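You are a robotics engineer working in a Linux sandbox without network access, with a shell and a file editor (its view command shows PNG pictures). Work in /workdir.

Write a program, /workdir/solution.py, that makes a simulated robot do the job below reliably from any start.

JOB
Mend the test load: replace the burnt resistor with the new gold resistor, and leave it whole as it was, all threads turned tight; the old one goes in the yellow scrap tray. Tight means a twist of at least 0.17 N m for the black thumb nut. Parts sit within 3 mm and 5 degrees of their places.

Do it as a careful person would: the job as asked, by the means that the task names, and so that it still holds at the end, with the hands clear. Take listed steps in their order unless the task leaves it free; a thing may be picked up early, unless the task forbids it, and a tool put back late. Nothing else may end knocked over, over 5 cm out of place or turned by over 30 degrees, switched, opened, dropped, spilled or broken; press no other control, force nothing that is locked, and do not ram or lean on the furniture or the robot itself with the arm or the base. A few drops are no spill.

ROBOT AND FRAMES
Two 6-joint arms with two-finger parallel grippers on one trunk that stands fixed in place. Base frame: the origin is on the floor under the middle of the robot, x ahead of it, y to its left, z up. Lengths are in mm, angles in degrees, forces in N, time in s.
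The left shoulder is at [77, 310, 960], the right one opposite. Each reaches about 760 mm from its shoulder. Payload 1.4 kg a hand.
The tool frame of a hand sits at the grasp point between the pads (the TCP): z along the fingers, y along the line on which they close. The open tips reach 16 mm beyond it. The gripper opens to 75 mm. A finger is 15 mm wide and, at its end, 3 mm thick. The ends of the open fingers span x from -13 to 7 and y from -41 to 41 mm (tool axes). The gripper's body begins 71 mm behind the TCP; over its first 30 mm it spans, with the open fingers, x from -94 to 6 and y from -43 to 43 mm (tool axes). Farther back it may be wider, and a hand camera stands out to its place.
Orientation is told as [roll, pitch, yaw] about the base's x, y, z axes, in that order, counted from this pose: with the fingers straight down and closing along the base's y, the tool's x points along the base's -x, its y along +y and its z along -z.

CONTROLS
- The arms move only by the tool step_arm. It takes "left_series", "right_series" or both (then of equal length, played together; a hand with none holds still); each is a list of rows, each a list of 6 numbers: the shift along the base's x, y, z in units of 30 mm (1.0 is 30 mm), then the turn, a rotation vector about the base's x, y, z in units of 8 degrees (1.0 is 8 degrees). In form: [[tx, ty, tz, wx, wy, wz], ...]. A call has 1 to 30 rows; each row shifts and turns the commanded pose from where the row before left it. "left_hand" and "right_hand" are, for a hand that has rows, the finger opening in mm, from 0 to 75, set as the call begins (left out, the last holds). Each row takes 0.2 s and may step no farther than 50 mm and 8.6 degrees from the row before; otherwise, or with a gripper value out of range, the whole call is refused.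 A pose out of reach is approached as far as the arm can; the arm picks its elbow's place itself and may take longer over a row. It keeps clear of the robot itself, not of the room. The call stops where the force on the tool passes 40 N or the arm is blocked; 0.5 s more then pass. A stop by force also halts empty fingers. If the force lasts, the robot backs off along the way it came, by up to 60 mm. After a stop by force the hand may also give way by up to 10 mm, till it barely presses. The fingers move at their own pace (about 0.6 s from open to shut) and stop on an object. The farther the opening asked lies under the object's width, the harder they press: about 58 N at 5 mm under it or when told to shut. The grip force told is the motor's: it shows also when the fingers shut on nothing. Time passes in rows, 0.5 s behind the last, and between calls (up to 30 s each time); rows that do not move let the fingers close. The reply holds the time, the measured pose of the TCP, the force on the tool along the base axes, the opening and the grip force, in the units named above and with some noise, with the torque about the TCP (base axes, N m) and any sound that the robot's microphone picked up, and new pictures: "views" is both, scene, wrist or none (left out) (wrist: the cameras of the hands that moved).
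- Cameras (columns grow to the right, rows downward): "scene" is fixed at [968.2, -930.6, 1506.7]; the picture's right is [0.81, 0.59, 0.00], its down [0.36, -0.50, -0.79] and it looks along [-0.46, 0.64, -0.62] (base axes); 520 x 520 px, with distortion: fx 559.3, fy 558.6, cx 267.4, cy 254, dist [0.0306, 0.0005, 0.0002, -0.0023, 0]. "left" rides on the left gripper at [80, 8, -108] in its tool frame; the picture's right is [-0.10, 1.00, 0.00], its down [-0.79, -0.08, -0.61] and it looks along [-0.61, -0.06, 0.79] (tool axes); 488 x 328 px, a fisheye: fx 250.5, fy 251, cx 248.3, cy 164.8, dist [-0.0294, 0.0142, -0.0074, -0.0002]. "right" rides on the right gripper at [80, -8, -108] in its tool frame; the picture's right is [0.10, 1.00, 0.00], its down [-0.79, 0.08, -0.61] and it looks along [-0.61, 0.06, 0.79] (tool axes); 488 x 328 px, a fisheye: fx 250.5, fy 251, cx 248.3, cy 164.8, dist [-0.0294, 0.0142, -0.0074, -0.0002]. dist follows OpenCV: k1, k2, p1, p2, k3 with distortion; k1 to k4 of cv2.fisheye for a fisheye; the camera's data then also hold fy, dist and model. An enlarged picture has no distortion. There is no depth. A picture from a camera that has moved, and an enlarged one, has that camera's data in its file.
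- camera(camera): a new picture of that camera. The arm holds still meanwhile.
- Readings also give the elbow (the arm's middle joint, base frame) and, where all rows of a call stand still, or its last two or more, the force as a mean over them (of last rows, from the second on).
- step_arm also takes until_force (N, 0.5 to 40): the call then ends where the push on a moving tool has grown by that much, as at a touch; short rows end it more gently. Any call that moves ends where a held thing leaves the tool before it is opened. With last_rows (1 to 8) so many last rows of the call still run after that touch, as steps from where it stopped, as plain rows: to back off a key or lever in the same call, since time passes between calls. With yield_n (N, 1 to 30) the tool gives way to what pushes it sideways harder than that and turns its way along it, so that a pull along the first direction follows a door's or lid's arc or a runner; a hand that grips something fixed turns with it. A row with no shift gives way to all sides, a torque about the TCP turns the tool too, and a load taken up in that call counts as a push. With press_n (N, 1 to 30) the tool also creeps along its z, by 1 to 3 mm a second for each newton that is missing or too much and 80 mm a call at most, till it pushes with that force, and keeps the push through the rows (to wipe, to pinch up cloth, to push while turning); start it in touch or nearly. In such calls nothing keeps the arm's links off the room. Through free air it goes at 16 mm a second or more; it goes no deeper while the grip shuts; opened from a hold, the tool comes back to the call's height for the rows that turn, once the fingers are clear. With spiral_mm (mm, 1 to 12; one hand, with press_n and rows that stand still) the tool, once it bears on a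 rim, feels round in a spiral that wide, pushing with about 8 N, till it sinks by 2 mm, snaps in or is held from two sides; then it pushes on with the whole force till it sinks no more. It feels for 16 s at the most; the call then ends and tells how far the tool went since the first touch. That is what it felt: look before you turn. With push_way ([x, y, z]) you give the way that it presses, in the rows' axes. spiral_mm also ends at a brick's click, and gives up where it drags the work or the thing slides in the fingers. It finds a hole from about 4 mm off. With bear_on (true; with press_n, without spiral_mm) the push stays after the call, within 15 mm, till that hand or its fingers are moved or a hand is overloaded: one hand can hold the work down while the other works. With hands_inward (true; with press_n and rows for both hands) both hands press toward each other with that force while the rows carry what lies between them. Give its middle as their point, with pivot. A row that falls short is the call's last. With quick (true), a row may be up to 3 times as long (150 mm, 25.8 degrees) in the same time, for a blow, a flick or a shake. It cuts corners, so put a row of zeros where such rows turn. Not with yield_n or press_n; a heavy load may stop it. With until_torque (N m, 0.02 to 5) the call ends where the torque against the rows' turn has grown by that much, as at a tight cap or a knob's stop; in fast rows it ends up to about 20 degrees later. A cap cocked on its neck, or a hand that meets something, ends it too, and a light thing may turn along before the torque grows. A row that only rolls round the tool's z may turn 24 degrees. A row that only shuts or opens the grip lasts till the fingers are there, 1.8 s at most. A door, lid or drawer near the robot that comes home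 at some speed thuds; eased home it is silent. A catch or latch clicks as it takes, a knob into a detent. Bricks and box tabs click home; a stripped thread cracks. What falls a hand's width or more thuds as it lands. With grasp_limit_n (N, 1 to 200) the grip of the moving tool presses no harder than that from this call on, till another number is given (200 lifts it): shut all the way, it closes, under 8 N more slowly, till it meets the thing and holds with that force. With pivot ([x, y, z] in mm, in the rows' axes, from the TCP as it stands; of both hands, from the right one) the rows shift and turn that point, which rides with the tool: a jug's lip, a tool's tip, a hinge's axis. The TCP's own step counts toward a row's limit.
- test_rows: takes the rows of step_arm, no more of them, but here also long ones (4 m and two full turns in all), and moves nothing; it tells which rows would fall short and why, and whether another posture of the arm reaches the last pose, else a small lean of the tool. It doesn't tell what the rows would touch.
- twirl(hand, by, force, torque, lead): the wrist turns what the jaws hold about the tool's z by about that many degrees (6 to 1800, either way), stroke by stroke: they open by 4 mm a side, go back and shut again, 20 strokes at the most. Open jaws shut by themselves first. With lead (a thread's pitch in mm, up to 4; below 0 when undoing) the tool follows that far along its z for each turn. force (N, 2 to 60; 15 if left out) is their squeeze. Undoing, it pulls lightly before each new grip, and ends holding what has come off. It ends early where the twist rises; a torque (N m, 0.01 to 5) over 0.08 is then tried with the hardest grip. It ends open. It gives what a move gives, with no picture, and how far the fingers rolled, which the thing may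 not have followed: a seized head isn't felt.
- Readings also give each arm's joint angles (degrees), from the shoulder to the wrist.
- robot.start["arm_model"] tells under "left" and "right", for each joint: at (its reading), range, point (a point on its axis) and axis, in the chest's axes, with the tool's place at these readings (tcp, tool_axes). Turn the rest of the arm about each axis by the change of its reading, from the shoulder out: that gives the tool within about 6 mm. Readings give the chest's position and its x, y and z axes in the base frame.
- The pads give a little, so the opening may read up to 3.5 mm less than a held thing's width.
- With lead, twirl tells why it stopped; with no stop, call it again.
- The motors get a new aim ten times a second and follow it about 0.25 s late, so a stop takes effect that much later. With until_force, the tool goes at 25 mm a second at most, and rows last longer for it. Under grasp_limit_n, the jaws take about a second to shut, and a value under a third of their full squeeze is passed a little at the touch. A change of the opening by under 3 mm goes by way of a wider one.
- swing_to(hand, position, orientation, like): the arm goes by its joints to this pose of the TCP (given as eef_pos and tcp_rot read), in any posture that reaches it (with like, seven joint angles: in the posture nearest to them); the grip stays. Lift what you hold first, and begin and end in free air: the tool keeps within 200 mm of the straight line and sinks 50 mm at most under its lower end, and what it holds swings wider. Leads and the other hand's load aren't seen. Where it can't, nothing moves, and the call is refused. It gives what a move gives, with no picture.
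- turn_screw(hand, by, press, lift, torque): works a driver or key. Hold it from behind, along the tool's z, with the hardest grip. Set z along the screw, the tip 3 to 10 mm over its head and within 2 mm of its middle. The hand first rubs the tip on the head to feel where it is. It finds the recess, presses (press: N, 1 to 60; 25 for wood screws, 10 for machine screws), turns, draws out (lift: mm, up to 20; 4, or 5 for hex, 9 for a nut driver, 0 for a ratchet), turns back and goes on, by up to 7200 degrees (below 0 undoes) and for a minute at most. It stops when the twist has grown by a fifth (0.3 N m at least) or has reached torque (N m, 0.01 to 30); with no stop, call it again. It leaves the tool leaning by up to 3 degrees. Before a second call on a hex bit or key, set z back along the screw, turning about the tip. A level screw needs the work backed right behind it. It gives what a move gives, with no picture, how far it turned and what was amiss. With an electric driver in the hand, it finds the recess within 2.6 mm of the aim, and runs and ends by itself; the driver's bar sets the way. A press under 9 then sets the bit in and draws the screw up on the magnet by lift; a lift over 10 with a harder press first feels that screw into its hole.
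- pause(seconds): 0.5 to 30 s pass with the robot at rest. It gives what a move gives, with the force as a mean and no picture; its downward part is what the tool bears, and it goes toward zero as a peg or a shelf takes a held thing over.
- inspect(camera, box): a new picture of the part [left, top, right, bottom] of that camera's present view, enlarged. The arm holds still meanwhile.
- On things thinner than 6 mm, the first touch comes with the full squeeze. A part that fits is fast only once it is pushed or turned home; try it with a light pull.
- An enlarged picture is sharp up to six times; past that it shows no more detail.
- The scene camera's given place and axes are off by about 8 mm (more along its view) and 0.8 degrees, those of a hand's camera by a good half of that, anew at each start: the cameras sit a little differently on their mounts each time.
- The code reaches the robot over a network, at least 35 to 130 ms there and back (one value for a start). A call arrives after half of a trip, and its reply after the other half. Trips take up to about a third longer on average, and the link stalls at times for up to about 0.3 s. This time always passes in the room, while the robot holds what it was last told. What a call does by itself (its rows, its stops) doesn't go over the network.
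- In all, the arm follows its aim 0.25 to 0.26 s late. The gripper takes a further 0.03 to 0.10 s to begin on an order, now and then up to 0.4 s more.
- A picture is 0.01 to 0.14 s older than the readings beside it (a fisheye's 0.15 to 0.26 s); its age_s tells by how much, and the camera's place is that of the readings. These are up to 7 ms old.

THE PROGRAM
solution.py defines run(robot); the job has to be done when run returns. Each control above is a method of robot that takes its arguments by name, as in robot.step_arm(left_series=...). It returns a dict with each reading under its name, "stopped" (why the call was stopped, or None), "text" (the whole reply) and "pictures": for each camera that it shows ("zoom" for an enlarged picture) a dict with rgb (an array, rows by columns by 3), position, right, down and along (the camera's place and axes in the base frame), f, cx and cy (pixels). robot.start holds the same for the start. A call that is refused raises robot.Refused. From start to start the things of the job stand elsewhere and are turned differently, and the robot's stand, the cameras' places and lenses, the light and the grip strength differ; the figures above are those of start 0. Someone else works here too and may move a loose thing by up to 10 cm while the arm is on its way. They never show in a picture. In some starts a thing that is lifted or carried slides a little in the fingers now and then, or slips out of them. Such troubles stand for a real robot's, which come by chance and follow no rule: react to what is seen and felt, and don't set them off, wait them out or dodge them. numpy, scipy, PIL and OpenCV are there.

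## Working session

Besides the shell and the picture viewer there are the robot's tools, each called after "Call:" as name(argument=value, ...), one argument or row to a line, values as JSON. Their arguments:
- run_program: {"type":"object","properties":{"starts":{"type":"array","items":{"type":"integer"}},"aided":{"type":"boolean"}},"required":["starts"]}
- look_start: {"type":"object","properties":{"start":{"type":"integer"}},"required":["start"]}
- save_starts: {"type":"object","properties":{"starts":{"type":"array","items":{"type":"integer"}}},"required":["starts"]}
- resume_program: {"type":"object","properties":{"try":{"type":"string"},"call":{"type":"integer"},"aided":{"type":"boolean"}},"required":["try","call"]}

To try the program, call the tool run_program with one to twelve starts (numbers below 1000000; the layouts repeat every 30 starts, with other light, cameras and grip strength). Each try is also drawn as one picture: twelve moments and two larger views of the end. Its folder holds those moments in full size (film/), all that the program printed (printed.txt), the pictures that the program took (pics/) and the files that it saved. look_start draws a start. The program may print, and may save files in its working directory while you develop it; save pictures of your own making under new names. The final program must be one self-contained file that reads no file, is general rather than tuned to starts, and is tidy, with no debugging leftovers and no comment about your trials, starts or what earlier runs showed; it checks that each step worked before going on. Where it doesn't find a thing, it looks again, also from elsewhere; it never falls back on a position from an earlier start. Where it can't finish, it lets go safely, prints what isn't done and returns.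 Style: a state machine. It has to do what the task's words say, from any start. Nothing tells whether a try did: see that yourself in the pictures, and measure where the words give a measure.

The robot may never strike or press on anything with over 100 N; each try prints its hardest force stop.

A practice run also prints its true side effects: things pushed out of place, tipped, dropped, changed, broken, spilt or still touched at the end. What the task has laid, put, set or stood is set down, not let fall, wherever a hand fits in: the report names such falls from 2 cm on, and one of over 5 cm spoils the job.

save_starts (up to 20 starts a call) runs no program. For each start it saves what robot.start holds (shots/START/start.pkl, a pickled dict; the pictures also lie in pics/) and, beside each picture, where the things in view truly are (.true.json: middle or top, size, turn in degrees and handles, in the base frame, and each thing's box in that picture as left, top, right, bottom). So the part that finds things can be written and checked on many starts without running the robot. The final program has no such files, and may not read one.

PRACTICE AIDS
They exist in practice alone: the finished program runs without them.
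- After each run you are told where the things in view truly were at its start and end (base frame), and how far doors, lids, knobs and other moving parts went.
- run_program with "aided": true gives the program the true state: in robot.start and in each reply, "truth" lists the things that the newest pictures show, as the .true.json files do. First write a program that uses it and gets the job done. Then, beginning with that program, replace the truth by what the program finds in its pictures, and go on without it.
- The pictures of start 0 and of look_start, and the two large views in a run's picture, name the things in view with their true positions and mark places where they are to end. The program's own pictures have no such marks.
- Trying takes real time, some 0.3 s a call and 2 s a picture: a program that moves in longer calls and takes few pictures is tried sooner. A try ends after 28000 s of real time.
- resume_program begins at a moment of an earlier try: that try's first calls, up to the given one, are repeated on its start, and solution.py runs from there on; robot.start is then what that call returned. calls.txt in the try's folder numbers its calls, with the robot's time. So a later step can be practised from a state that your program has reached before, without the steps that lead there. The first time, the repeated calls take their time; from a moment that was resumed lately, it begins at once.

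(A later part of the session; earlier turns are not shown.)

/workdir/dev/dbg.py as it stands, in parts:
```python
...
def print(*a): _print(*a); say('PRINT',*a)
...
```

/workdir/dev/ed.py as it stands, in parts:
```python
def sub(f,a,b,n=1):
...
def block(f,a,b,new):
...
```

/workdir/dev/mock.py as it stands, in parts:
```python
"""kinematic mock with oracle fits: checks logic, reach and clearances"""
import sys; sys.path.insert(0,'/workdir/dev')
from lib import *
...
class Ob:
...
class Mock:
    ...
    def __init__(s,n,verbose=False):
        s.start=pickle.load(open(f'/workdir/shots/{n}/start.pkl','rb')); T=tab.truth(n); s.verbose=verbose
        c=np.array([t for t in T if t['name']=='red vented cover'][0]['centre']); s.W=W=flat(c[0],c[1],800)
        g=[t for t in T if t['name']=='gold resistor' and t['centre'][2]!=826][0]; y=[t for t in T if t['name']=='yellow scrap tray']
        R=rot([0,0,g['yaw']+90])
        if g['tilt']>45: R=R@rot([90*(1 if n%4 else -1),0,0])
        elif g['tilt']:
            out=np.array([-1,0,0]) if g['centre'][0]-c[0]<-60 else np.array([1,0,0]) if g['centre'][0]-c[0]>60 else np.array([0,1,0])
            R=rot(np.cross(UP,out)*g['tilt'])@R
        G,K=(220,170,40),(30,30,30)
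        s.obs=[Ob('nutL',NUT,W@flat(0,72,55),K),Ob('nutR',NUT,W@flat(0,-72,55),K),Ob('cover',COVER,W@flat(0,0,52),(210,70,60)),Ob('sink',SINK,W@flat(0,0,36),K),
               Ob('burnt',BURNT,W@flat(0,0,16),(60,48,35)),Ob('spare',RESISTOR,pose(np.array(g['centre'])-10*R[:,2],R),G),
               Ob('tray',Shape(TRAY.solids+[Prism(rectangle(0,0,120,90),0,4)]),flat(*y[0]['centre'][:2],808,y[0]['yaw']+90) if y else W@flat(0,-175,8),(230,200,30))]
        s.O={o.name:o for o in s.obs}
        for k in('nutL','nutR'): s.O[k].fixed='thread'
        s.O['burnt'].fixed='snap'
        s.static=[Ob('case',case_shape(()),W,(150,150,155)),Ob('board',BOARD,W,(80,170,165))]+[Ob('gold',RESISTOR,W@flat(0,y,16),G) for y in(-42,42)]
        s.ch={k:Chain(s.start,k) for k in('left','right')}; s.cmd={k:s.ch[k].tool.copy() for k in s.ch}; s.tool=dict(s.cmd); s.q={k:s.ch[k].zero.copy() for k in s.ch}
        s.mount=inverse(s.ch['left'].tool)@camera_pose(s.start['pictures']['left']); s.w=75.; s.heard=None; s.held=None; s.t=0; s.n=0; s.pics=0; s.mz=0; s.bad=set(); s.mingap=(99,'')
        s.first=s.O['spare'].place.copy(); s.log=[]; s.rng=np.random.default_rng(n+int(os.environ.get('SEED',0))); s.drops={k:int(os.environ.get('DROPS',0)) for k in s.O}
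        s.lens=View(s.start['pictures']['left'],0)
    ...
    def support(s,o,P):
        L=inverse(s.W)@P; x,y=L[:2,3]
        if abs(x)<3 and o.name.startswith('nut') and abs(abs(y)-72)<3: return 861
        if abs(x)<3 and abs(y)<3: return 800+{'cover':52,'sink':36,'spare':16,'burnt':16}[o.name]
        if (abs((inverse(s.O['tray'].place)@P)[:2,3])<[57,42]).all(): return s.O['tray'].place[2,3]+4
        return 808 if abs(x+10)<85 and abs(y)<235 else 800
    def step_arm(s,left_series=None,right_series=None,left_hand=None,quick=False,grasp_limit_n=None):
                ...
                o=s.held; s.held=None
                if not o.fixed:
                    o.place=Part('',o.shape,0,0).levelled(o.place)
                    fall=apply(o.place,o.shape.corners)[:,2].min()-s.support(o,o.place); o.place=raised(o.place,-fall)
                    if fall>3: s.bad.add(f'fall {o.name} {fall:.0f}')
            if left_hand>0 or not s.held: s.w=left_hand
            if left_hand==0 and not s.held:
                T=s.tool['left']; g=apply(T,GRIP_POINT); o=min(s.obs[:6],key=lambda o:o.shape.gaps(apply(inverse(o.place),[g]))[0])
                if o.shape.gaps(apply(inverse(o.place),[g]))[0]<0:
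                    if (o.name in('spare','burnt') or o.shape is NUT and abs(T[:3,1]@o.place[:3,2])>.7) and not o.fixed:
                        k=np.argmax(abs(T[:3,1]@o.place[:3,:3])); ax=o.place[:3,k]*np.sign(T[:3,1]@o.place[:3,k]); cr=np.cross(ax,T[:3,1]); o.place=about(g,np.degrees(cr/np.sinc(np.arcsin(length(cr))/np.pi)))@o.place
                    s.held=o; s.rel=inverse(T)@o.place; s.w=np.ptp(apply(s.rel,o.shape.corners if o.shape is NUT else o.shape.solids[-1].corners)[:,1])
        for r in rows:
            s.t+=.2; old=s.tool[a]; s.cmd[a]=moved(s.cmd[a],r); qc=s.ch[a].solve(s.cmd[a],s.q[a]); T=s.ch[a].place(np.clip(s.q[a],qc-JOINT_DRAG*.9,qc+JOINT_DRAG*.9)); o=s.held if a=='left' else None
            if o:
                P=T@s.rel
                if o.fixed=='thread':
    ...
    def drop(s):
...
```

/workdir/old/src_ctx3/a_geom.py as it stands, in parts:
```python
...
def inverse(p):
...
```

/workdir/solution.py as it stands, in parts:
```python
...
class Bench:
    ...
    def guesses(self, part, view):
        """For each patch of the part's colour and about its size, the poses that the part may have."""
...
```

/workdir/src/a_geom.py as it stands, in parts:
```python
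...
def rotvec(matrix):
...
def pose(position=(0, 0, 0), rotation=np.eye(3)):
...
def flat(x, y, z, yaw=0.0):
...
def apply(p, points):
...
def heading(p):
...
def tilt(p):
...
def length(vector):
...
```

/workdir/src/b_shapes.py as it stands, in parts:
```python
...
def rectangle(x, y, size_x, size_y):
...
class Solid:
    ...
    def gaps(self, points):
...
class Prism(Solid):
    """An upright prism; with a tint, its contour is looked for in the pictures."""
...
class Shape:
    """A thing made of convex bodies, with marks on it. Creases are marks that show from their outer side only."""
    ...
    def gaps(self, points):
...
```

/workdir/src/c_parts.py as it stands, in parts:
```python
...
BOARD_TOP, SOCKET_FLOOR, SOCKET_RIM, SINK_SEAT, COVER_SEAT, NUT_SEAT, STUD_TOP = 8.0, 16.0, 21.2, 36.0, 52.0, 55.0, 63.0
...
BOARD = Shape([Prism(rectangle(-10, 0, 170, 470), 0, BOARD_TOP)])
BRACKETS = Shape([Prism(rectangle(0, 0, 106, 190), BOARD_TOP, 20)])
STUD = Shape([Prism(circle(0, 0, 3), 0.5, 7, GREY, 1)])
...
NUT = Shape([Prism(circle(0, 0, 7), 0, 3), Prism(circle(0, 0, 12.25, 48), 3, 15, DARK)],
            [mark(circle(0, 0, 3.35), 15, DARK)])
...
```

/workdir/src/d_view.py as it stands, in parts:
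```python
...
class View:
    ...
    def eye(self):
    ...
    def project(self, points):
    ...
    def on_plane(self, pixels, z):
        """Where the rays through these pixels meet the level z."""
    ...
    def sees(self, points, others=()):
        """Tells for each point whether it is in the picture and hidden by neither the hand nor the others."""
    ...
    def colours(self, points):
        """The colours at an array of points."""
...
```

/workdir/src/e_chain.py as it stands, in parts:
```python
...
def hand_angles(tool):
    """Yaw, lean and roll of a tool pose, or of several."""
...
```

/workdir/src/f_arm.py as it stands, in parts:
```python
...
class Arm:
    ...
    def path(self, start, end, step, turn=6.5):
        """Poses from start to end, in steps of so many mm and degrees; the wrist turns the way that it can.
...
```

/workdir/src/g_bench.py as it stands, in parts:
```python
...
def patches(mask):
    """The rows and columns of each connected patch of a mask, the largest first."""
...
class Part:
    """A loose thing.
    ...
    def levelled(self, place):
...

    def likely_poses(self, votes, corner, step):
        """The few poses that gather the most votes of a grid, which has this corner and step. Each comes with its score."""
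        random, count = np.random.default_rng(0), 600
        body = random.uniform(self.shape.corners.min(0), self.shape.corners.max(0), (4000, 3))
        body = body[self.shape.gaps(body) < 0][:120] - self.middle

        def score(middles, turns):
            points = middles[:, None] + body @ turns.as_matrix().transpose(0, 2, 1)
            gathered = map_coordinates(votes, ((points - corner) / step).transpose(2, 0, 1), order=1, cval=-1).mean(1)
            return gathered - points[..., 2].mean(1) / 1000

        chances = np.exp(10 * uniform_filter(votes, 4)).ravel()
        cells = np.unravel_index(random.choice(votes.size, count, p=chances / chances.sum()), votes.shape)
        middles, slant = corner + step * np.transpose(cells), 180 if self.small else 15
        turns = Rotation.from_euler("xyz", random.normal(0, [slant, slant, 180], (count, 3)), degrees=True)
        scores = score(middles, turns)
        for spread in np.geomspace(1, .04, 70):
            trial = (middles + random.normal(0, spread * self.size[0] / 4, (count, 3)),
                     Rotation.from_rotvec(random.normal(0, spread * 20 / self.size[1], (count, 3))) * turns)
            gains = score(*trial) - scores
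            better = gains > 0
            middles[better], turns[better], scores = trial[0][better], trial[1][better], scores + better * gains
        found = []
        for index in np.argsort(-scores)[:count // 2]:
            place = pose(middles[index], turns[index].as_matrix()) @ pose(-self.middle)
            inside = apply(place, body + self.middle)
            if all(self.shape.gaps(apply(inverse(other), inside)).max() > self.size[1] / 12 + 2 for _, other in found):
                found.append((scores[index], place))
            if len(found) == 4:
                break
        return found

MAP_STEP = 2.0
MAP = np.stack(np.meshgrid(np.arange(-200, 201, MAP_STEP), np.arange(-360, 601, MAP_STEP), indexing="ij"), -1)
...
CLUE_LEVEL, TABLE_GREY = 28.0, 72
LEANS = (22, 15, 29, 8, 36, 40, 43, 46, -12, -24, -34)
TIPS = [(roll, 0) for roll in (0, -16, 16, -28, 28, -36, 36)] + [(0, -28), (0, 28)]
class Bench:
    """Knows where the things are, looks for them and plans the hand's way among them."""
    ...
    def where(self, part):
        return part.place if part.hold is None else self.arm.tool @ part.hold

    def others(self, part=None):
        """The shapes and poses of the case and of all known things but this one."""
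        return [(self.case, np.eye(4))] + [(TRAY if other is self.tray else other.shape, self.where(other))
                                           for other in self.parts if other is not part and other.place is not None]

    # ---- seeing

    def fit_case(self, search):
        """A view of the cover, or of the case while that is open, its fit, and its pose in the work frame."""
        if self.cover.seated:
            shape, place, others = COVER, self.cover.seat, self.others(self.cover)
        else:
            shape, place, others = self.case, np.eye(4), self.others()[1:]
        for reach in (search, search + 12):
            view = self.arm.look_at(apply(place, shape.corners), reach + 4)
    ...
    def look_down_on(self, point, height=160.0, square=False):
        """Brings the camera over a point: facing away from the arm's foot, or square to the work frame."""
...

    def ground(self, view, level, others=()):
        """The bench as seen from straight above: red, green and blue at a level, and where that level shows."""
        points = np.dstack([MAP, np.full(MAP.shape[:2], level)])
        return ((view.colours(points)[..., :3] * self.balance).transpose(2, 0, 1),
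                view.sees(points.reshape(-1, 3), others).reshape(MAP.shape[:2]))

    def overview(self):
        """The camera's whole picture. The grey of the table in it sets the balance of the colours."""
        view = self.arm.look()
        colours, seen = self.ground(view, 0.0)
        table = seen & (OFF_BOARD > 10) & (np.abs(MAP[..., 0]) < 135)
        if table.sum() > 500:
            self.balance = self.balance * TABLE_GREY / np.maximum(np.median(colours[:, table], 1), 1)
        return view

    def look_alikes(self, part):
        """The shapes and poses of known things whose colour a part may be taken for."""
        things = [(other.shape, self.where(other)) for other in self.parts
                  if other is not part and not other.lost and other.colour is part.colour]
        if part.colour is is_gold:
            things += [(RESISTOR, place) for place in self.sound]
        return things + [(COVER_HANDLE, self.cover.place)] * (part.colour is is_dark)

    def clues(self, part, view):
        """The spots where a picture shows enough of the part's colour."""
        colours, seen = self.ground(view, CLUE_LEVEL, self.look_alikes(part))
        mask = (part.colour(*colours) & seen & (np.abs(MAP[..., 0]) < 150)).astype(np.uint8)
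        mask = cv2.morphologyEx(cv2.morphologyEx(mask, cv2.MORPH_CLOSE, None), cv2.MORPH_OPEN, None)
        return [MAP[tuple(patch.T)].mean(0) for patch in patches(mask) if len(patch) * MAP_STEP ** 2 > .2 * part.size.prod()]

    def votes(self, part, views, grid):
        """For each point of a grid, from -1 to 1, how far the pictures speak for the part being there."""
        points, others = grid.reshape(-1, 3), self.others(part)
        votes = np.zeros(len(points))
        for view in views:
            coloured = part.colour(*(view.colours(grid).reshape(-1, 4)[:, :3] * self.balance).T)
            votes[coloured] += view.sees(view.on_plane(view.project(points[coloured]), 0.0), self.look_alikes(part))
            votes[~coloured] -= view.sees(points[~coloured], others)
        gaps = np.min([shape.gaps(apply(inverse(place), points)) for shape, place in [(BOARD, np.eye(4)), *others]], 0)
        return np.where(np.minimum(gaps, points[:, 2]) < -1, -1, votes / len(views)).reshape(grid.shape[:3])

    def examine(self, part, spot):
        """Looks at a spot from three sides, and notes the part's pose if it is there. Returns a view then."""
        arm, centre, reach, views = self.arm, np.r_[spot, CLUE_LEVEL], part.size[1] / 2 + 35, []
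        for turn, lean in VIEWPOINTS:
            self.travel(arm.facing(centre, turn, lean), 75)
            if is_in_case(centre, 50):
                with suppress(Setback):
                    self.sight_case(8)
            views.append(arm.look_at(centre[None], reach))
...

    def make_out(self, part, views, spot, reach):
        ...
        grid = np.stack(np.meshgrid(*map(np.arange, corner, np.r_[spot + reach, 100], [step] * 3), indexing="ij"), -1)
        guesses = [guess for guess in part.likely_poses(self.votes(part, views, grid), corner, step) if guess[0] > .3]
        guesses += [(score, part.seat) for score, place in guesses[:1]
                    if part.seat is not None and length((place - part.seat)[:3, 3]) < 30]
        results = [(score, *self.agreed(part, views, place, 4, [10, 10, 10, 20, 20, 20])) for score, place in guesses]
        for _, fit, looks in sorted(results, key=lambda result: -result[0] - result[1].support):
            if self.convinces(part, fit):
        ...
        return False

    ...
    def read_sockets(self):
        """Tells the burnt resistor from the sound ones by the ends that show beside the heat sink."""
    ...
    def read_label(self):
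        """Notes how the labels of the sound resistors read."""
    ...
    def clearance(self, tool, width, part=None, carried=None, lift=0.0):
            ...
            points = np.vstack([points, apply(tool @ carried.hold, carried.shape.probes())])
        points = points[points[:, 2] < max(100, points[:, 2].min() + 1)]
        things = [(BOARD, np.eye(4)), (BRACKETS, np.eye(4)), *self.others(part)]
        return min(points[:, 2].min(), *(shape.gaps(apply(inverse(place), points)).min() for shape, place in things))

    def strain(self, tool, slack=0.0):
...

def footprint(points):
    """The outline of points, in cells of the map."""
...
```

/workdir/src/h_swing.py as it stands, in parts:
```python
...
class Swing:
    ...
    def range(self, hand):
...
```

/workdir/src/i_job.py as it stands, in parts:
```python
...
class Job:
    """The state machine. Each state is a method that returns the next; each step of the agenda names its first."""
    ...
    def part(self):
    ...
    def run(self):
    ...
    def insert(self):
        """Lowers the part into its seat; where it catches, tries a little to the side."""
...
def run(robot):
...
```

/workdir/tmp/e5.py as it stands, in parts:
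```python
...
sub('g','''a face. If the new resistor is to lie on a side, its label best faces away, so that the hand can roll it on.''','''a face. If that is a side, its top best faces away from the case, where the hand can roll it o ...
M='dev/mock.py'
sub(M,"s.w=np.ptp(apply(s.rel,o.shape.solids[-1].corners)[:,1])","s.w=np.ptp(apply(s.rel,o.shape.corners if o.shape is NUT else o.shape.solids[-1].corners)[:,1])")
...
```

View /workdir/tmp/a.jpg

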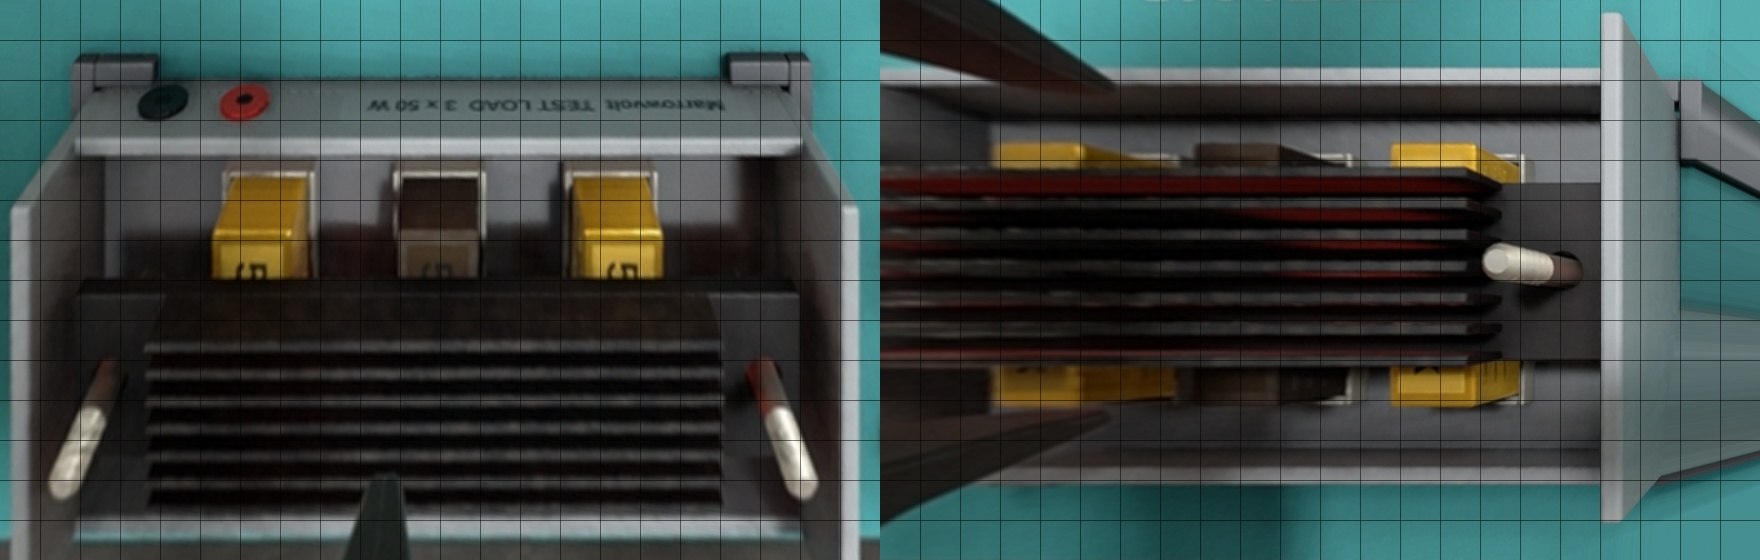

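```bash
cd /workdir; cat > tmp/e6.py <<'E'
from ed import *
sub('c','BRACKETS = Shape([Prism(rectangle(0, 0, 106, 190), BOARD_TOP, 20)])','BRACKETS = Shape([Prism(rectangle(x, y, 24, 24), BOARD_TOP, 20) for x, y in product((-41, 41), (-83, 83))])')
sub('g','LEANS = (22, 15, 29, 8, 36, 40, 43, 46, -12, -24, -34)','LEANS = (22, 15, 29, 8, 36, 40, 43, 46, 0, -12, -24, -34)')
M='dev/mock.py'
sub(M,"    if abs(x)<3 and abs(y)<3: return","    if abs(x)<3 and abs(y)<3 and o.shape is not NUT: return")
sub(M,"Ob('board',BOARD,W,(80,170,165))]","Ob('board',BOARD,W,(80,170,165)),Ob('brackets',BRACKETS,W,(100,100,105))]")
sub(M,"        return 808 if abs(x+10)<85","        if abs(x)<42 and abs(y)<84: return 855 if length((s.O['cover'].place-s.W)[:2,3])<3 and o.name!='cover' else 815\n        return 808 if abs(x+10)<85")
E
PYTHONPATH=dev python3 tmp/e6.py; cat > dev/mdrop.py <<'E'
"""mdrop.py part layout:seed ... : one drop in the mock, then the step to its end"""
import sys; sys.path.insert(0,'/workdir/dev')
from mock import *
name=sys.argv[1]
for a in sys.argv[2:]:
    n,seed=map(int,a.split(':')); M=lib.M=Mock(n); job=Job(M); b=job.bench; t0=time.time(); M.rng=r=np.random.default_rng(seed*100+n)
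    for f in (job.make_room,job.find_case,job.calibrate): f()
    P=dict(nutL=b.nuts[0],nutR=b.nuts[1],cover=b.cover,sink=b.sink,burnt=b.burnt,spare=b.spare,tray=b.tray)
    def put(k,p): M.O[k].place=M.W@p; M.O[k].fixed=None; P[k].place=p; P[k].seated=False; P[k].lost=False
    put('tray',inverse(M.W)@M.O['tray'].place); put('spare',flat(-110,-60,0,10))
    for k,p in (('nutL',flat(0,132,8)),('nutR',flat(-50,132,8)),('cover',flat(0,414,0)),('sink',flat(0,280,0,90)),('burnt',flat(0,-175,12,-45))):
        if k==name: break
        put(k,p)
        if k=='cover': b.look_down_on((-10,0),130,square=True); b.read_sockets()
        if k=='sink': b.look_down_on((10,0),110,square=True); b.read_label()
    A,B={'nutR':((0,-72),(-50,132)),'cover':((0,0),(0,414)),'sink':((0,0),(0,280)),'burnt':((0,0),(0,-175)),'spare':((0,0),(r.uniform(-110,80),r.uniform(-100,250)))}[name]
    c=np.add(A,r.random()*np.subtract(B,A)); put(name,flat(*c,60)); M.held=M.O[name]; M.drop(); P[name].lost=True
    step=next(s for s in job.agenda[::(-1 if name=='spare' else 1)] if s.part is P[name]); job.agenda[:]=[step]
    def w(f=job.carry):
        x=f()
        if job.goal is not None: M.log.append(f">{job.goal[:2,3].round().astype(int)}{heading(job.goal):.0f}t{tilt(job.goal):.0f}/{round(hand_angles(inverse(job.way.hold if job.way.place is None else job.way.hold@inverse(job.way.place)))[1])}>{round(hand_angles(job.goal@inverse(job.part.hold))[1])}")
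        return x
    job.carry=w; msgs=[]; lib.print=lambda s: msgs.append(s.split(': ')[-1][:22])
    n0=M.n
    try: job.run()
    except Exception: traceback.print_exc()
    print(a,'OK  ' if not job.agenda else 'FAIL',M.n-n0,round(time.time()-t0),M.bad or '',M.mingap[:2] if M.mingap[0]<0 else '',' '.join(M.log),set(msgs) or '',flush=True)
E
cat > dev/md.sh <<'E'
#!/bin/sh
# md.sh part seed layouts...
cd /workdir; p=$1; s=$2; shift; shift; for n in "$@"; do echo $n:$s; done | OMP_NUM_THREADS=1 xargs -P2 -n1 python dev/mdrop.py $p 2>&1 | cut -c1-330
E
chmod +x dev/md.sh; time dev/md.sh nutR 1 0 1 2 3 4 5 6 7 8 9 10 11; time dev/md.sh burnt 1 0 1 2 3 4 5 6 7 8 9 10 11
```

```text
1:1 OK   53 10   DROP nutR [-28.  83.  67.] h22 t90 >[-68 153]-60t16/43>-31 
2:1 FAIL 432 82   DROP nutR [-23.  66.  67.] h127 t90 {'the right thumb nut is', 'take off the right thu'}
0:1 FAIL 531 100   DROP nutR [ 21. -23.  64.] h3 t0 {'the right thumb nut is', 'take off the right thu'}
3:1 OK   363 59   DROP nutR [-27. -19.  64.] h-93 t0 >[ 50 132]-100t0/22>22 {'the right thumb nut is'}
5:1 OK   85 13   DROP nutR [ -6. -56.  61.] h64 t180 >[-73 144]160t106/40>-34 >[ 54 180]-100t16/-34>40 
4:1 FAIL 603 97   DROP nutR [  5. -34.  67.] h-5 t90 {'take off the right thu', 'the right thumb nut is'}
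6:1 FAIL 531 87   DROP nutR [ 36. -40.  64.] h-10 t0 {'the right thumb nut is', 'take off the right thu'}
7:1 FAIL 396 67   DROP nutR [ 2. 51. 61.] h-20 t180 {'the right thumb nut is', 'take off the right thu'}
8:1 FAIL 387 63   DROP nutR [-24. -38.  64.] h65 t0 {'the right thumb nut is', 'take off the right thu'}
10:1 OK   44 7   DROP nutR [-36.  54.  67.] h-1 t90 >[-68 152]-80t16/46>-28 
9:1 FAIL 441 77   DROP nutR [-38.  78.  64.] h18 t0 {'the right thumb nut is', 'take off the right thu'}
11:1 FAIL 387 74   DROP nutR [-35.  34.  64.] h146 t0 {'take off the right thu', 'the right thumb nut is'}
1:1 OK   10 4   DROP burnt [   6. -162.   22.] h147 t180 
2:1 OK   10 4   DROP burnt [   6. -167.   22.] h65 t180 
3:1 FAIL 203 35  (np.float64(-5.4), 'burnt') DROP burnt [-79. -38.  17.] h-15 t90 {'the fingers do not hol', 'put the burnt resistor'}
4:1 OK   86 14 {'fall burnt 12'}  DROP burnt [ 60. -37.  36.] h17 t90 >[ 48 190]120t28/29>-33 >[   0 -175]45t0/22>22 
5:1 FAIL 211 36  (np.float64(-7.7), 'burnt') DROP burnt [-77.  18.  17.] h-13 t90 {'the fingers do not hol', 'put the burnt resistor'}
0:1 FAIL 404 100   DROP burnt [ 65. -19.  18.] h74 t180 {'there is no way to tak', 'the burnt resistor is ', 'put the burnt resistor'}
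6:1 OK   150 24  (np.float64(-7.6), 'burnt') DROP burnt [-75.   9.  17.] h-66 t90 >[   0 -175]-45t0/22>22 {'the fingers do not hol'}
8:1 OK   85 13 {'fall burnt 12'}  DROP burnt [ 59. -10.  36.] h55 t90 >[-20 192]0t90/-34>28 >[   0 -175]-45t0/22>22 
9:1 OK   10 3   DROP burnt [   4. -151.   40.] h-74 t90 
10:1 OK   82 12 {'fall burnt 12'}  DROP burnt [  10. -145.   40.] h-1 t90 >[-20 192]180t90/43>-19 >[   0 -175]135t0/22>22 
7:1 FAIL 227 48  (np.float64(-7.3), 'burnt') DROP burnt [  10. -104.   36.] h11 t90 {'the fingers do not hol', 'put the burnt resistor'}
11:1 OK   88 12  (np.float64(-2.5), 'tray') DROP burnt [  -5. -120.   18.] h-2 t0 >[   0 -175]-60t0/43>43 {'the burnt resistor doe'}
real	6m38.858s
user	11m57.145s
sys	0m12.889s

real	2m40.867s
user	4m57.810s
sys	0m7.458s
```

```bash
cd /workdir; cat > tmp/e7.py <<'E'
from ed import *
sub('g','''        things = [(other.shape, self.where(other)) for other in self.parts
                  if other is not part and not other.lost and other.colour is part.colour]
''','''        things = [(other.shape, self.where(other)) for other in self.parts
                  if other is not part and not other.lost and other.colour is part.colour
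                  and not (other is self.sink and self.cover.seated)]
''')
sub('g','''        mask = cv2.morphologyEx(cv2.morphologyEx(mask, cv2.MORPH_CLOSE, None), cv2.MORPH_OPEN, None)
''','''        mask = cv2.morphologyEx(mask if part.shape is NUT else cv2.morphologyEx(mask, cv2.MORPH_CLOSE, None), cv2.MORPH_OPEN, None)
''')
sub('dev/mdrop.py','''    n0=M.n
''','''    n0=M.n
    if os.environ.get('V'):
        tk=Bench.take; lp=Part.likely_poses; ex=Bench.examine
        def t(self,part,*k): tk(self,part,*k); print('  take',part.name,apply(part.place,part.middle),rotvec(part.place),'true',apply(inverse(M.W)@M.O[name].place,part.middle),rotvec(M.O[name].place))
        def l(self,votes,*k): x=lp(self,votes,*k); print('  hull',[(round(s,2),apply(p,self.middle).round().tolist(),round(heading(p)),round(tilt(p))) for s,p in x]); return x
        def e(self,p,spot): print('spot',spot); return ex(self,p,spot)
        Bench.take=t; Part.likely_poses=l; Bench.examine=e; lib.TRIES=2
        def g(f=job.grasp): print('  grasp',job.way.grip,job.way.cost,hand_angles(job.poised),job.way.retreat); return f()
        job.grasp=g
''')
E
PYTHONPATH=dev python3 tmp/e7.py; V=1 dev/md.sh burnt 1 3;  V=1 dev/md.sh burnt 1 0
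```

```text
spot [-80.72 -34.18]
  hull [(np.float64(0.96), [-80.0, -37.0, 19.0], -16, 10), (np.float64(0.92), [-83.0, -35.0, 22.0], -16, 166), (np.float64(0.89), [-81.0, -40.0, 20.0], 155, 162), (np.float64(0.88), [-82.0, -37.0, 22.0], 167, 161)]
  take burnt resistor [-79.74 -37.72  18.  ] [ -0.   -0.  -15.1] true [-79.26 -37.82  17.  ] [-89.43  11.9  -11.9 ]
  take scrap tray [  -0.1  -174.93   20.83] [-0.   -0.    0.03] true [-78.47 -34.92  17.  ] [-89.43  11.9  -11.9 ]
  take burnt resistor [-80.04 -37.55  18.  ] [ -0.    -0.   -15.11] true [-79.26 -37.82  17.  ] [-89.43  11.9  -11.9 ]
  take burnt resistor [-80.31 -37.42  18.  ] [ -0.    -0.   -15.21] true [-79.26 -37.82  17.  ] [-89.43  11.9  -11.9 ]
  grasp Grip(yaw=0, width=18, opening=28, tips=13, cost=20, shift=16, skew=0, roll=0) 20.40815723127227 [-15.21  22.    -0.  ] [ 0. -0. 13.]
spot [-84.16 -33.61]
  hull [(np.float64(0.96), [-79.0, -38.0, 19.0], -14, 11), (np.float64(0.94), [-79.0, -35.0, 22.0], -19, 170), (np.float64(0.88), [-81.0, -35.0, 22.0], 167, 61), (np.float64(0.87), [-81.0, -40.0, 20.0], 151, 165)]
  take burnt resistor [-79.9  -37.84  18.  ] [  0.     0.   -15.07] true [-79.26 -37.82  17.  ] [-89.43  11.9  -11.9 ]
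  take scrap tray [  -0.19 -175.15   20.89] [-0.   -0.    0.06] true [-78.47 -34.92  17.  ] [-89.43  11.9  -11.9 ]
  take burnt resistor [-80.25 -37.65  18.  ] [  0.     0.   -15.24] true [-79.26 -37.82  17.  ] [-89.43  11.9  -11.9 ]
  take burnt resistor [-80.24 -37.53  18.  ] [  0.     0.   -15.14] true [-79.26 -37.82  17.  ] [-89.43  11.9  -11.9 ]
  grasp Grip(yaw=0, width=18, opening=28, tips=13, cost=20, shift=16, skew=0, roll=0) 20.409944323707347 [-15.14  22.     0.  ] [ 0.  0. 13.]
3:1 FAIL 68 10 {'table'} (np.float64(-5.1), 'burnt') DROP burnt [-79. -38.  17.] h-15 t90 {'put the burnt resistor', 'the fingers do not hol'}
spot [ 61.67 -15.59]
  hull [(np.float64(0.89), [65.0, -19.0, 21.0], 82, 142), (np.float64(0.88), [63.0, -18.0, 24.0], 74, 137), (np.float64(0.86), [64.0, -21.0, 22.0], 93, 135), (np.float64(0.86), [66.0, -19.0, 23.0], 70, 54)]
spot [  0.   -50.55]
  hull [(np.float64(0.42), [52.0, -27.0, 29.0], 96, 31), (np.float64(0.38), [52.0, -21.0, 33.0], -88, 143), (np.float64(0.35), [52.0, -20.0, 30.0], -90, 161), (np.float64(0.34), [52.0, -36.0, 25.0], 90, 23)]
  take burnt resistor [ 64.75 -19.28  18.  ] [ 0.    0.   74.45] true [ 64.87 -19.34  18.  ] [143.84 108.21   0.  ]
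  take scrap tray [   0.19 -175.22   20.92] [ 0.   -0.    0.09] true [ 64.87 -19.34  15.  ] [143.84 108.21   0.  ]
spot [ 61.7  -14.28]
  hull [(np.float64(0.89), [65.0, -19.0, 21.0], 75, 147), (np.float64(0.88), [66.0, -18.0, 24.0], -96, 150), (np.float64(0.87), [66.0, -19.0, 23.0], 68, 64), (np.float64(0.86), [63.0, -19.0, 26.0], -91, 145)]
spot [  1.97 130.25]
  hull [(np.float64(-0.14), [51.0, 96.0, 89.0], -89, 94), (np.float64(-0.17), [52.0, 162.0, 89.0], 95, 178), (np.float64(-0.17), [48.0, 94.0, 90.0], -98, 81), (np.float64(-0.18), [50.0, 95.0, 85.0], 93, 107)]
spot [ 57.37 264.35]
  hull [(np.float64(-0.03), [24.0, 280.0, 24.0], 2, 88), (np.float64(-0.06), [24.0, 280.0, 26.0], 179, 152), (np.float64(-0.07), [31.0, 281.0, 24.0], 1, 88), (np.float64(-0.07), [31.0, 278.0, 24.0], 166, 90)]
spot [-55.97 131.97]
  hull [(np.float64(-0.14), [-6.0, 97.0, 88.0], -91, 7), (np.float64(-0.17), [-6.0, 181.0, 70.0], -151, 88), (np.float64(-0.17), [-6.0, 107.0, 88.0], -94, 10), (np.float64(-0.18), [-10.0, 96.0, 89.0], -99, 105)]
spot [-23.11 280.03]
  hull [(np.float64(-0.02), [-22.0, 281.0, 24.0], -1, 85), (np.float64(-0.02), [-10.0, 281.0, 24.0], -179, 84), (np.float64(-0.03), [6.0, 281.0, 22.0], 177, 76), (np.float64(-0.03), [-30.0, 280.0, 25.0], -177, 174)]
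0:1 FAIL 87 22   DROP burnt [ 65. -19.  18.] h74 t180 {'put the burnt resistor', 'the burnt resistor is ', 'there is no way to tak'}
```

```bash
cd /workdir; cat > tmp/e8.py <<'E'
from ed import *
block('g','    def ground(self','    def overview','''    def colours(self, view, grid):
        """Red, green and blue at a grid of points, balanced."""
        return np.moveaxis(view.colours(grid)[..., :3] * self.balance, -1, 0)

    def ground(self, view, level):
        """The bench as seen from straight above: its colours at a level, and where that level shows."""
        grid = map_at(level)
        return self.colours(view, grid), view.sees(grid.reshape(-1, 3)).reshape(grid.shape[:2])

''')
block('g','    def clues(self','    def examine','''    def shows(self, part, view, grid):
        """Where on a grid of points a picture has the part's colour, and where nothing else accounts for that."""
        coloured = part.colour(*self.colours(view, grid))
        unexplained = coloured.copy()
        unexplained[coloured] = view.sees(view.on_plane(view.project(grid[coloured]), 0.0), self.look_alikes(part))
        return coloured, unexplained

    def clues(self, part, view):
        """The spots where a picture shows enough of the part's colour."""
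        mask = (self.shows(part, view, map_at(CLUE_LEVEL))[1] & (np.abs(MAP[..., 0]) < 150)).astype(np.uint8)
        if part.shape is not NUT:
            mask = cv2.morphologyEx(mask, cv2.MORPH_CLOSE, None)
        return [MAP[tuple(patch.T)].mean(0) for patch in patches(cv2.morphologyEx(mask, cv2.MORPH_OPEN, None))
                if len(patch) * MAP_STEP ** 2 > .2 * part.size.prod()]

    def votes(self, part, views, grid):
        """For each point of a grid, from -1 to 1, how far the pictures speak for the part being there."""
        votes, others = np.zeros(grid.shape[:3]), self.others(part)
        for view in views:
            coloured, unexplained = self.shows(part, view, grid)
            votes += unexplained / len(views)
            votes[~coloured] -= view.sees(grid[~coloured], others) / len(views)
        votes[self.gaps(grid.reshape(-1, 3), part).reshape(votes.shape) < -1] = -1
        return votes

''')
sub('g','''        points = points[points[:, 2] < max(100, points[:, 2].min() + 1)]
        things = [(BOARD, np.eye(4)), (BRACKETS, np.eye(4)), *self.others(part)]
        return min(points[:, 2].min(), *(shape.gaps(apply(inverse(place), points)).min() for shape, place in things))
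''','''        return self.gaps(points[points[:, 2] < max(100, points[:, 2].min() + 1)], part).min()
''')
sub('g','''    # ---- seeing
''','''    def gaps(self, points, part):
        """How far points are from the table and from all things but one part."""
        things = [(BOARD, np.eye(4)), (BRACKETS, np.eye(4)), *self.others(part)]
        return np.min([points[:, 2], *(shape.gaps(apply(inverse(place), points)) for shape, place in things)], 0)

    # ---- seeing
''')
sub('g','''def footprint(points):''','''def map_at(level):
    return np.dstack([MAP, np.full(MAP.shape[:2], level)])


def footprint(points):''')
sub('g','''            return gathered - points[..., 2].mean(1) / 1000
''','''            return gathered - middles[:, 2] / 150
''')
sub('g','''        found = []
        for index in''','''        found, scores = [], scores + middles[:, 2] / 200
        for index in''')
sub('g','''        guesses += [(score, part.seat) for score, place in guesses[:1]
                    if part.seat is not None and length((place - part.seat)[:3, 3]) < 30]
''','''        for score, place in guesses[:1]:
            guesses.append((score, part.levelled(place)))
            if part.seat is not None and length((place - part.seat)[:3, 3]) < 30:
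                guesses.append((score, part.seat))
''')
sub('g','if guess[0] > .3]','if guess[0] > .25]')
sub('dev/mock.py',"if o.shape.gaps(apply(inverse(o.place),[g]))[0]<0:","if o.shape.gaps(apply(inverse(o.place),[g]))[0]<2.5:")
sub('dev/mdrop.py',"    n0=M.n\n    if","    n0=M.n; lib.TRIES=4\n    if")
E
PYTHONPATH=dev python3 tmp/e8.py; time dev/md.sh nutR 1 0 1 2 3 4 5 6 7 8 9 10 11; time dev/md.sh burnt 1 0 3 4 5 6 7 11 12
```

```text
0:1 OK   43 5   DROP nutR [ 21. -23.  64.] h3 t0 >[-50 132]-120t0/22>22 
1:1 OK   46 8   DROP nutR [-28.  83.  67.] h22 t90 >[-68 153]-60t16/43>-31 
2:1 OK   44 5   DROP nutR [-23.  66.  67.] h127 t90 >[-68 153]-60t16/43>-31 
4:1 OK   45 5  (np.float64(-0.8), 'cover') DROP nutR [  5. -34.  67.] h-5 t90 >[-69 154]-20t16/46>-28 
5:1 OK   77 12   DROP nutR [ -6. -56.  61.] h64 t180 >[-73 144]160t106/40>-34 >[ 54 180]-100t16/-34>40 
3:1 FAIL 194 30   DROP nutR [-27. -19.  64.] h-93 t0 {'the right thumb nut is', 'take off the right thu'}
7:1 OK   76 12   DROP nutR [ 2. 51. 61.] h-20 t180 >[-73 144]160t106/40>-34 >[ 54 180]-100t16/-34>40 
6:1 FAIL 230 33   DROP nutR [ 36. -40.  64.] h-10 t0 {'take off the right thu', 'the right thumb nut is'}
8:1 FAIL 185 22   DROP nutR [-24. -38.  64.] h65 t0 {'take off the right thu', 'the right thumb nut is'}
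10:1 OK   44 6   DROP nutR [-36.  54.  67.] h-1 t90 >[-68 152]-80t16/46>-28 
9:1 FAIL 230 26   DROP nutR [-38.  78.  64.] h18 t0 {'take off the right thu', 'the right thumb nut is'}
11:1 FAIL 158 18   DROP nutR [-35.  34.  64.] h146 t0 {'take off the right thu', 'the right thumb nut is'}
3:1 OK   95 10  (np.float64(-5.1), 'burnt') DROP burnt [-79. -38.  17.] h-15 t90 >[   0 -175]-45t0/22>22 {'the fingers do not hol'}
0:1 FAIL 66 14   DROP burnt [ 65. -19.  18.] h74 t180 {'there is no way to tak', 'put the burnt resistor'}
5:1 OK   46 5   DROP burnt [-77.  18.  17.] h-13 t90 >[   0 -175]-45t0/29>29 
4:1 OK   85 10 {'fall burnt 12'}  DROP burnt [ 60. -37.  36.] h17 t90 >[ 48 190]120t28/29>-33 >[   0 -175]45t0/29>29 
6:1 OK   45 5   DROP burnt [-75.   9.  17.] h-66 t90 >[   0 -175]-45t0/22>22 
7:1 OK   83 9 {'fall burnt 12'}  DROP burnt [  10. -104.   36.] h11 t90 >[-47 204]0t28/46>-16 >[  46 -155]-51t0/36>36 
11:1 FAIL 85 12   DROP burnt [  -5. -120.   18.] h-2 t0 {'the burnt resistor doe', 'put the burnt resistor'}
12:1 FAIL 66 16   DROP burnt [  -5. -106.   17.] h18 t90 {'put the burnt resistor', 'there is no way to tak'}
real	1m37.561s
user	3m1.497s
sys	0m2.543s

real	0m46.404s
user	1m21.109s
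sys	0m1.694s
```

```bash
cd /workdir; V=1 dev/md.sh nutR 1 9 | head -12 | sed 's/np.float64//g';  V=1 dev/md.sh nutR 1 3 | head -8| sed 's/np.float64//g'; V=1 dev/md.sh burnt 1 11 | head -20| sed 's/np.float64//g'
```

```text
spot [-17.85  64.68]
  hull [((0.89), [-37.0, 77.0, 62.0], -15, 82), ((0.89), [-38.0, 77.0, 63.0], 62, 62), ((0.89), [-36.0, 78.0, 61.0], -144, 81), ((0.89), [-37.0, 77.0, 61.0], 96, 108)]
spot [-37.5   81.02]
  hull [((0.89), [-37.0, 77.0, 61.0], 169, 75), ((0.89), [-36.0, 76.0, 60.0], 75, 92), ((0.89), [-38.0, 77.0, 63.0], -46, 95), ((0.89), [-37.0, 77.0, 61.0], -44, 124)]
spot [-3.29 40.24]
  hull [((0.68), [-35.0, 74.0, 57.0], -138, 86), ((0.65), [-36.0, 75.0, 62.0], -92, 93), ((0.65), [-35.0, 73.0, 58.0], -178, 98), ((0.65), [-35.0, 73.0, 55.0], 110, 101)]
spot [-28.86   4.43]
  hull [((0.14), [-26.0, 3.0, 29.0], -49, 148), ((0.11), [-25.0, -2.0, 30.0], 132, 120), ((0.1), [-27.0, 1.0, 34.0], 67, 117), ((0.1), [-25.0, 3.0, 30.0], -96, 47)]
spot [-15.17  61.33]
  hull [((0.89), [-37.0, 77.0, 60.0], 153, 64), ((0.89), [-37.0, 77.0, 62.0], -20, 83), ((0.89), [-37.0, 77.0, 61.0], 134, 69), ((0.89), [-36.0, 78.0, 61.0], 125, 111)]
spot [-37.5   81.02]
  hull [((0.89), [-38.0, 76.0, 62.0], 154, 72), ((0.89), [-36.0, 77.0, 60.0], 175, 61), ((0.89), [-36.0, 76.0, 60.0], 75, 92), ((0.89), [-37.0, 76.0, 61.0], 108, 58)]
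spot [ -8.51 -32.73]
  hull [((0.88), [-26.0, -20.0, 60.0], -170, 67), ((0.88), [-28.0, -19.0, 63.0], 47, 65), ((0.87), [-25.0, -20.0, 58.0], -151, 73), ((0.87), [-27.0, -18.0, 60.0], 163, 67)]
spot [ 11.23 -64.65]
  hull [((0.39), [-24.0, -31.0, 45.0], 83, 108), ((0.38), [-23.0, -30.0, 40.0], 72, 82), ((0.36), [-23.0, -32.0, 37.0], 82, 80), ((0.36), [-23.0, -28.0, 51.0], 172, 94)]
spot [-28.04   2.13]
  hull [((0.85), [-26.0, -20.0, 59.0], 158, 48), ((0.85), [-26.0, -21.0, 58.0], 109, 146), ((0.84), [-26.0, -21.0, 57.0], 98, 59), ((0.83), [-25.0, -20.0, 57.0], -158, 59)]
spot [ -8.56 -32.5 ]
  hull [((0.89), [-26.0, -19.0, 60.0], -137, 62), ((0.88), [-26.0, -20.0, 61.0], 130, 88), ((0.87), [-27.0, -19.0, 61.0], 168, 60), ((0.87), [-27.0, -19.0, 60.0], 139, 56)]
spot [  -7.57 -115.91]
  hull [((0.7), [-5.0, -122.0, 21.0], 176, 172), ((0.68), [-6.0, -121.0, 22.0], -1, 144), ((0.66), [-5.0, -121.0, 26.0], -6, 17), ((0.64), [-8.0, -119.0, 23.0], 4, 122)]
  take burnt resistor [  -4.79 -119.95   18.  ] [ 0.    0.   -2.15] true [  -4.84 -120.     18.  ] [ 0.    0.   -2.13]
  take scrap tray [   0.12 -174.95   20.86] [ 0.   -0.   -0.03] true [  -4.84 -120.     21.  ] [ 0.    0.   -2.13]
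  take burnt resistor [  -4.83 -119.86   18.  ] [ 0.    0.   -2.17] true [  -4.84 -120.     18.  ] [ 0.    0.   -2.13]
spot [  -7.73 -115.92]
  hull [((0.7), [-6.0, -122.0, 21.0], 178, 173), ((0.69), [-6.0, -120.0, 23.0], -2, 139), ((0.64), [-5.0, -118.0, 26.0], -7, 140), ((0.62), [1.0, -120.0, 21.0], 178, 27)]
  take burnt resistor [  -4.81 -119.91   18.  ] [-0.   -0.   -2.14] true [  -4.84 -120.     18.  ] [ 0.    0.   -2.13]
  take scrap tray [   0.03 -175.13   20.65] [-0.    0.   -0.09] true [  -4.84 -120.     21.  ] [ 0.    0.   -2.13]
  take burnt resistor [  -4.83 -119.8    18.  ] [-0.   -0.   -2.08] true [  -4.84 -120.     18.  ] [ 0.    0.   -2.13]
11:1 FAIL 43 6   DROP burnt [  -5. -120.   18.] h-2 t0 {'put the burnt resistor', 'the burnt resistor doe'}
```

```bash
cd /workdir; cat > tmp/e9.py <<'E'
from ed import *
sub('g','''    def likely_poses(self''','''    def samples(self, low, high):
        """Points, relative to the part's middle, whose gaps to it lie in a range."""
        points = np.random.default_rng(0).uniform(self.shape.corners.min(0) - high, self.shape.corners.max(0) + high, (4000, 3))
        gaps = self.shape.gaps(points)
        return points[(gaps > low) & (gaps < high)][:150] - self.middle

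    def likely_poses(self''')
block('g','''        """The few poses that gather''','''        chances =''','''        """The few poses that have the most votes of a grid within the part and the fewest round it, with their scores."""
        random, count = np.random.default_rng(0), 400
        body, shell = self.samples(-20, 0), self.samples(1.5, 5)

        def gathered(points, middles, turns):
            cells = (middles[:, None] + points @ turns.as_matrix().transpose(0, 2, 1) - corner) / step
            return map_coordinates(votes, cells.transpose(2, 0, 1), order=1, mode="nearest").mean(1)

        def score(*poses):
            return gathered(body, *poses) - gathered(shell, *poses) / 2

''')
sub('g','''        found, scores = [], scores + middles[:, 2] / 200
''','''        found = []
''')
sub('g','''            coloured, unexplained = self.shows(part, view, grid)
            votes += unexplained / len(views)
            votes[~coloured] -= view.sees(grid[~coloured], others) / len(views)
        votes[self.gaps(grid.reshape(-1, 3), part).reshape(votes.shape) < -1] = -1
        return votes
''','''            coloured, unexplained = self.shows(part, view, grid)
            votes += (unexplained + (coloured - 1.0)).ravel() * view.sees(points, others) / len(views)
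        return np.where(self.gaps(points, part) < -1, -1, votes).reshape(grid.shape[:3])
''')
sub('g','''        votes, others = np.zeros(grid.shape[:3]), self.others(part)
''','''        points, others = grid.reshape(-1, 3), self.others(part)
        votes = np.zeros(len(points))
''')
sub('dev/mdrop.py',"        Bench.take=t;","        cv=Bench.convinces\n        def c(self,p,f): print('    fit',p.name,f.pose[:3,3],round(f.support,2),f.count); return cv(self,p,f)\n        Bench.convinces=c; Bench.take=t;")
E
PYTHONPATH=dev python3 tmp/e9.py; V=1 dev/md.sh nutR 1 9 | head -8 | sed 's/np.float64//g';  V=1 dev/md.sh nutR 1 3 | head -4| sed 's/np.float64//g'; V=1 dev/md.sh burnt 1 11 | head -12| sed 's/np.float64//g'
```

```text
spot [-17.85  64.68]
  hull [((1.08), [-38.0, 78.0, 64.0], 86, 137), ((1.07), [-38.0, 78.0, 65.0], 111, 135), ((1.07), [-39.0, 77.0, 66.0], -8, 122), ((1.06), [-38.0, 78.0, 64.0], 26, 47)]
    fit right thumb nut [-38.22  77.58  72.97] 0.9 180
  take right thumb nut [-38.22  77.58  63.97] [-0.    0.   88.94] true [-38.31  77.56  64.  ] [ 0.    0.   18.22]
    fit right thumb nut [-38.22  77.47  54.98] 0.9 84
  take right thumb nut [-38.22  77.48  63.98] [   0.      0.   -134.43] true [-38.31  77.56  64.  ] [ 0.    0.   18.22]
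    fit right thumb nut [-38.37  77.65  54.97] 0.9 84
  take right thumb nut [-38.37  77.65  63.97] [   0.      0.   -134.48] true [-38.31  77.56  64.  ] [ 0.    0.   18.22]
spot [ -8.51 -32.73]
  hull [((1.07), [-27.0, -18.0, 64.0], 63, 148), ((1.05), [-29.0, -19.0, 66.0], -40, 104), ((1.04), [-28.0, -19.0, 65.0], -83, 109), ((1.04), [-28.0, -19.0, 65.0], -46, 127)]
    fit right thumb nut [-27.16 -18.81  72.98] 0.9 180
  take right thumb nut [-27.15 -18.82  63.98] [-0.    0.   62.84] true [-27.09 -18.79  64.  ] [  0.     0.   -93.36]
spot [  -7.57 -115.91]
  hull [((0.84), [-5.0, -122.0, 20.0], 1, 5), ((0.79), [-8.0, -121.0, 23.0], -179, 168), ((0.77), [-0.0, -120.0, 24.0], 177, 18), ((0.74), [7.0, -122.0, 19.0], -179, 176)]
    fit burnt resistor [  -4.98 -119.86    8.1 ] 0.9 230
  take burnt resistor [  -4.87 -119.88   18.  ] [-0.    0.   -2.09] true [  -4.84 -120.     18.  ] [ 0.    0.   -2.13]
    fit scrap tray [   0.1  -175.01    7.8 ] 0.9 100
  take scrap tray [   0.1  -174.99   20.8 ] [ 0. -0. -0.] true [  -4.84 -120.     21.  ] [ 0.    0.   -2.13]
    fit burnt resistor [  -4.79 -120.02    8.  ] 0.9 41
  take burnt resistor [  -4.79 -120.02   18.  ] [-0.   0.  -2.2] true [  -4.84 -120.     18.  ] [ 0.    0.   -2.13]
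    fit burnt resistor [  -4.67 -119.91    7.99] 0.9 0
    fit burnt resistor [  -4.72 -119.75    7.99] 0.9 0
spot [  -7.63 -115.79]
  hull [((0.87), [-6.0, -121.0, 20.0], 1, 175), ((0.82), [-6.0, -121.0, 25.0], -1, 7), ((0.81), [-8.0, -121.0, 24.0], -179, 163), ((0.8), [2.0, -121.0, 23.0], -179, 12)]
```

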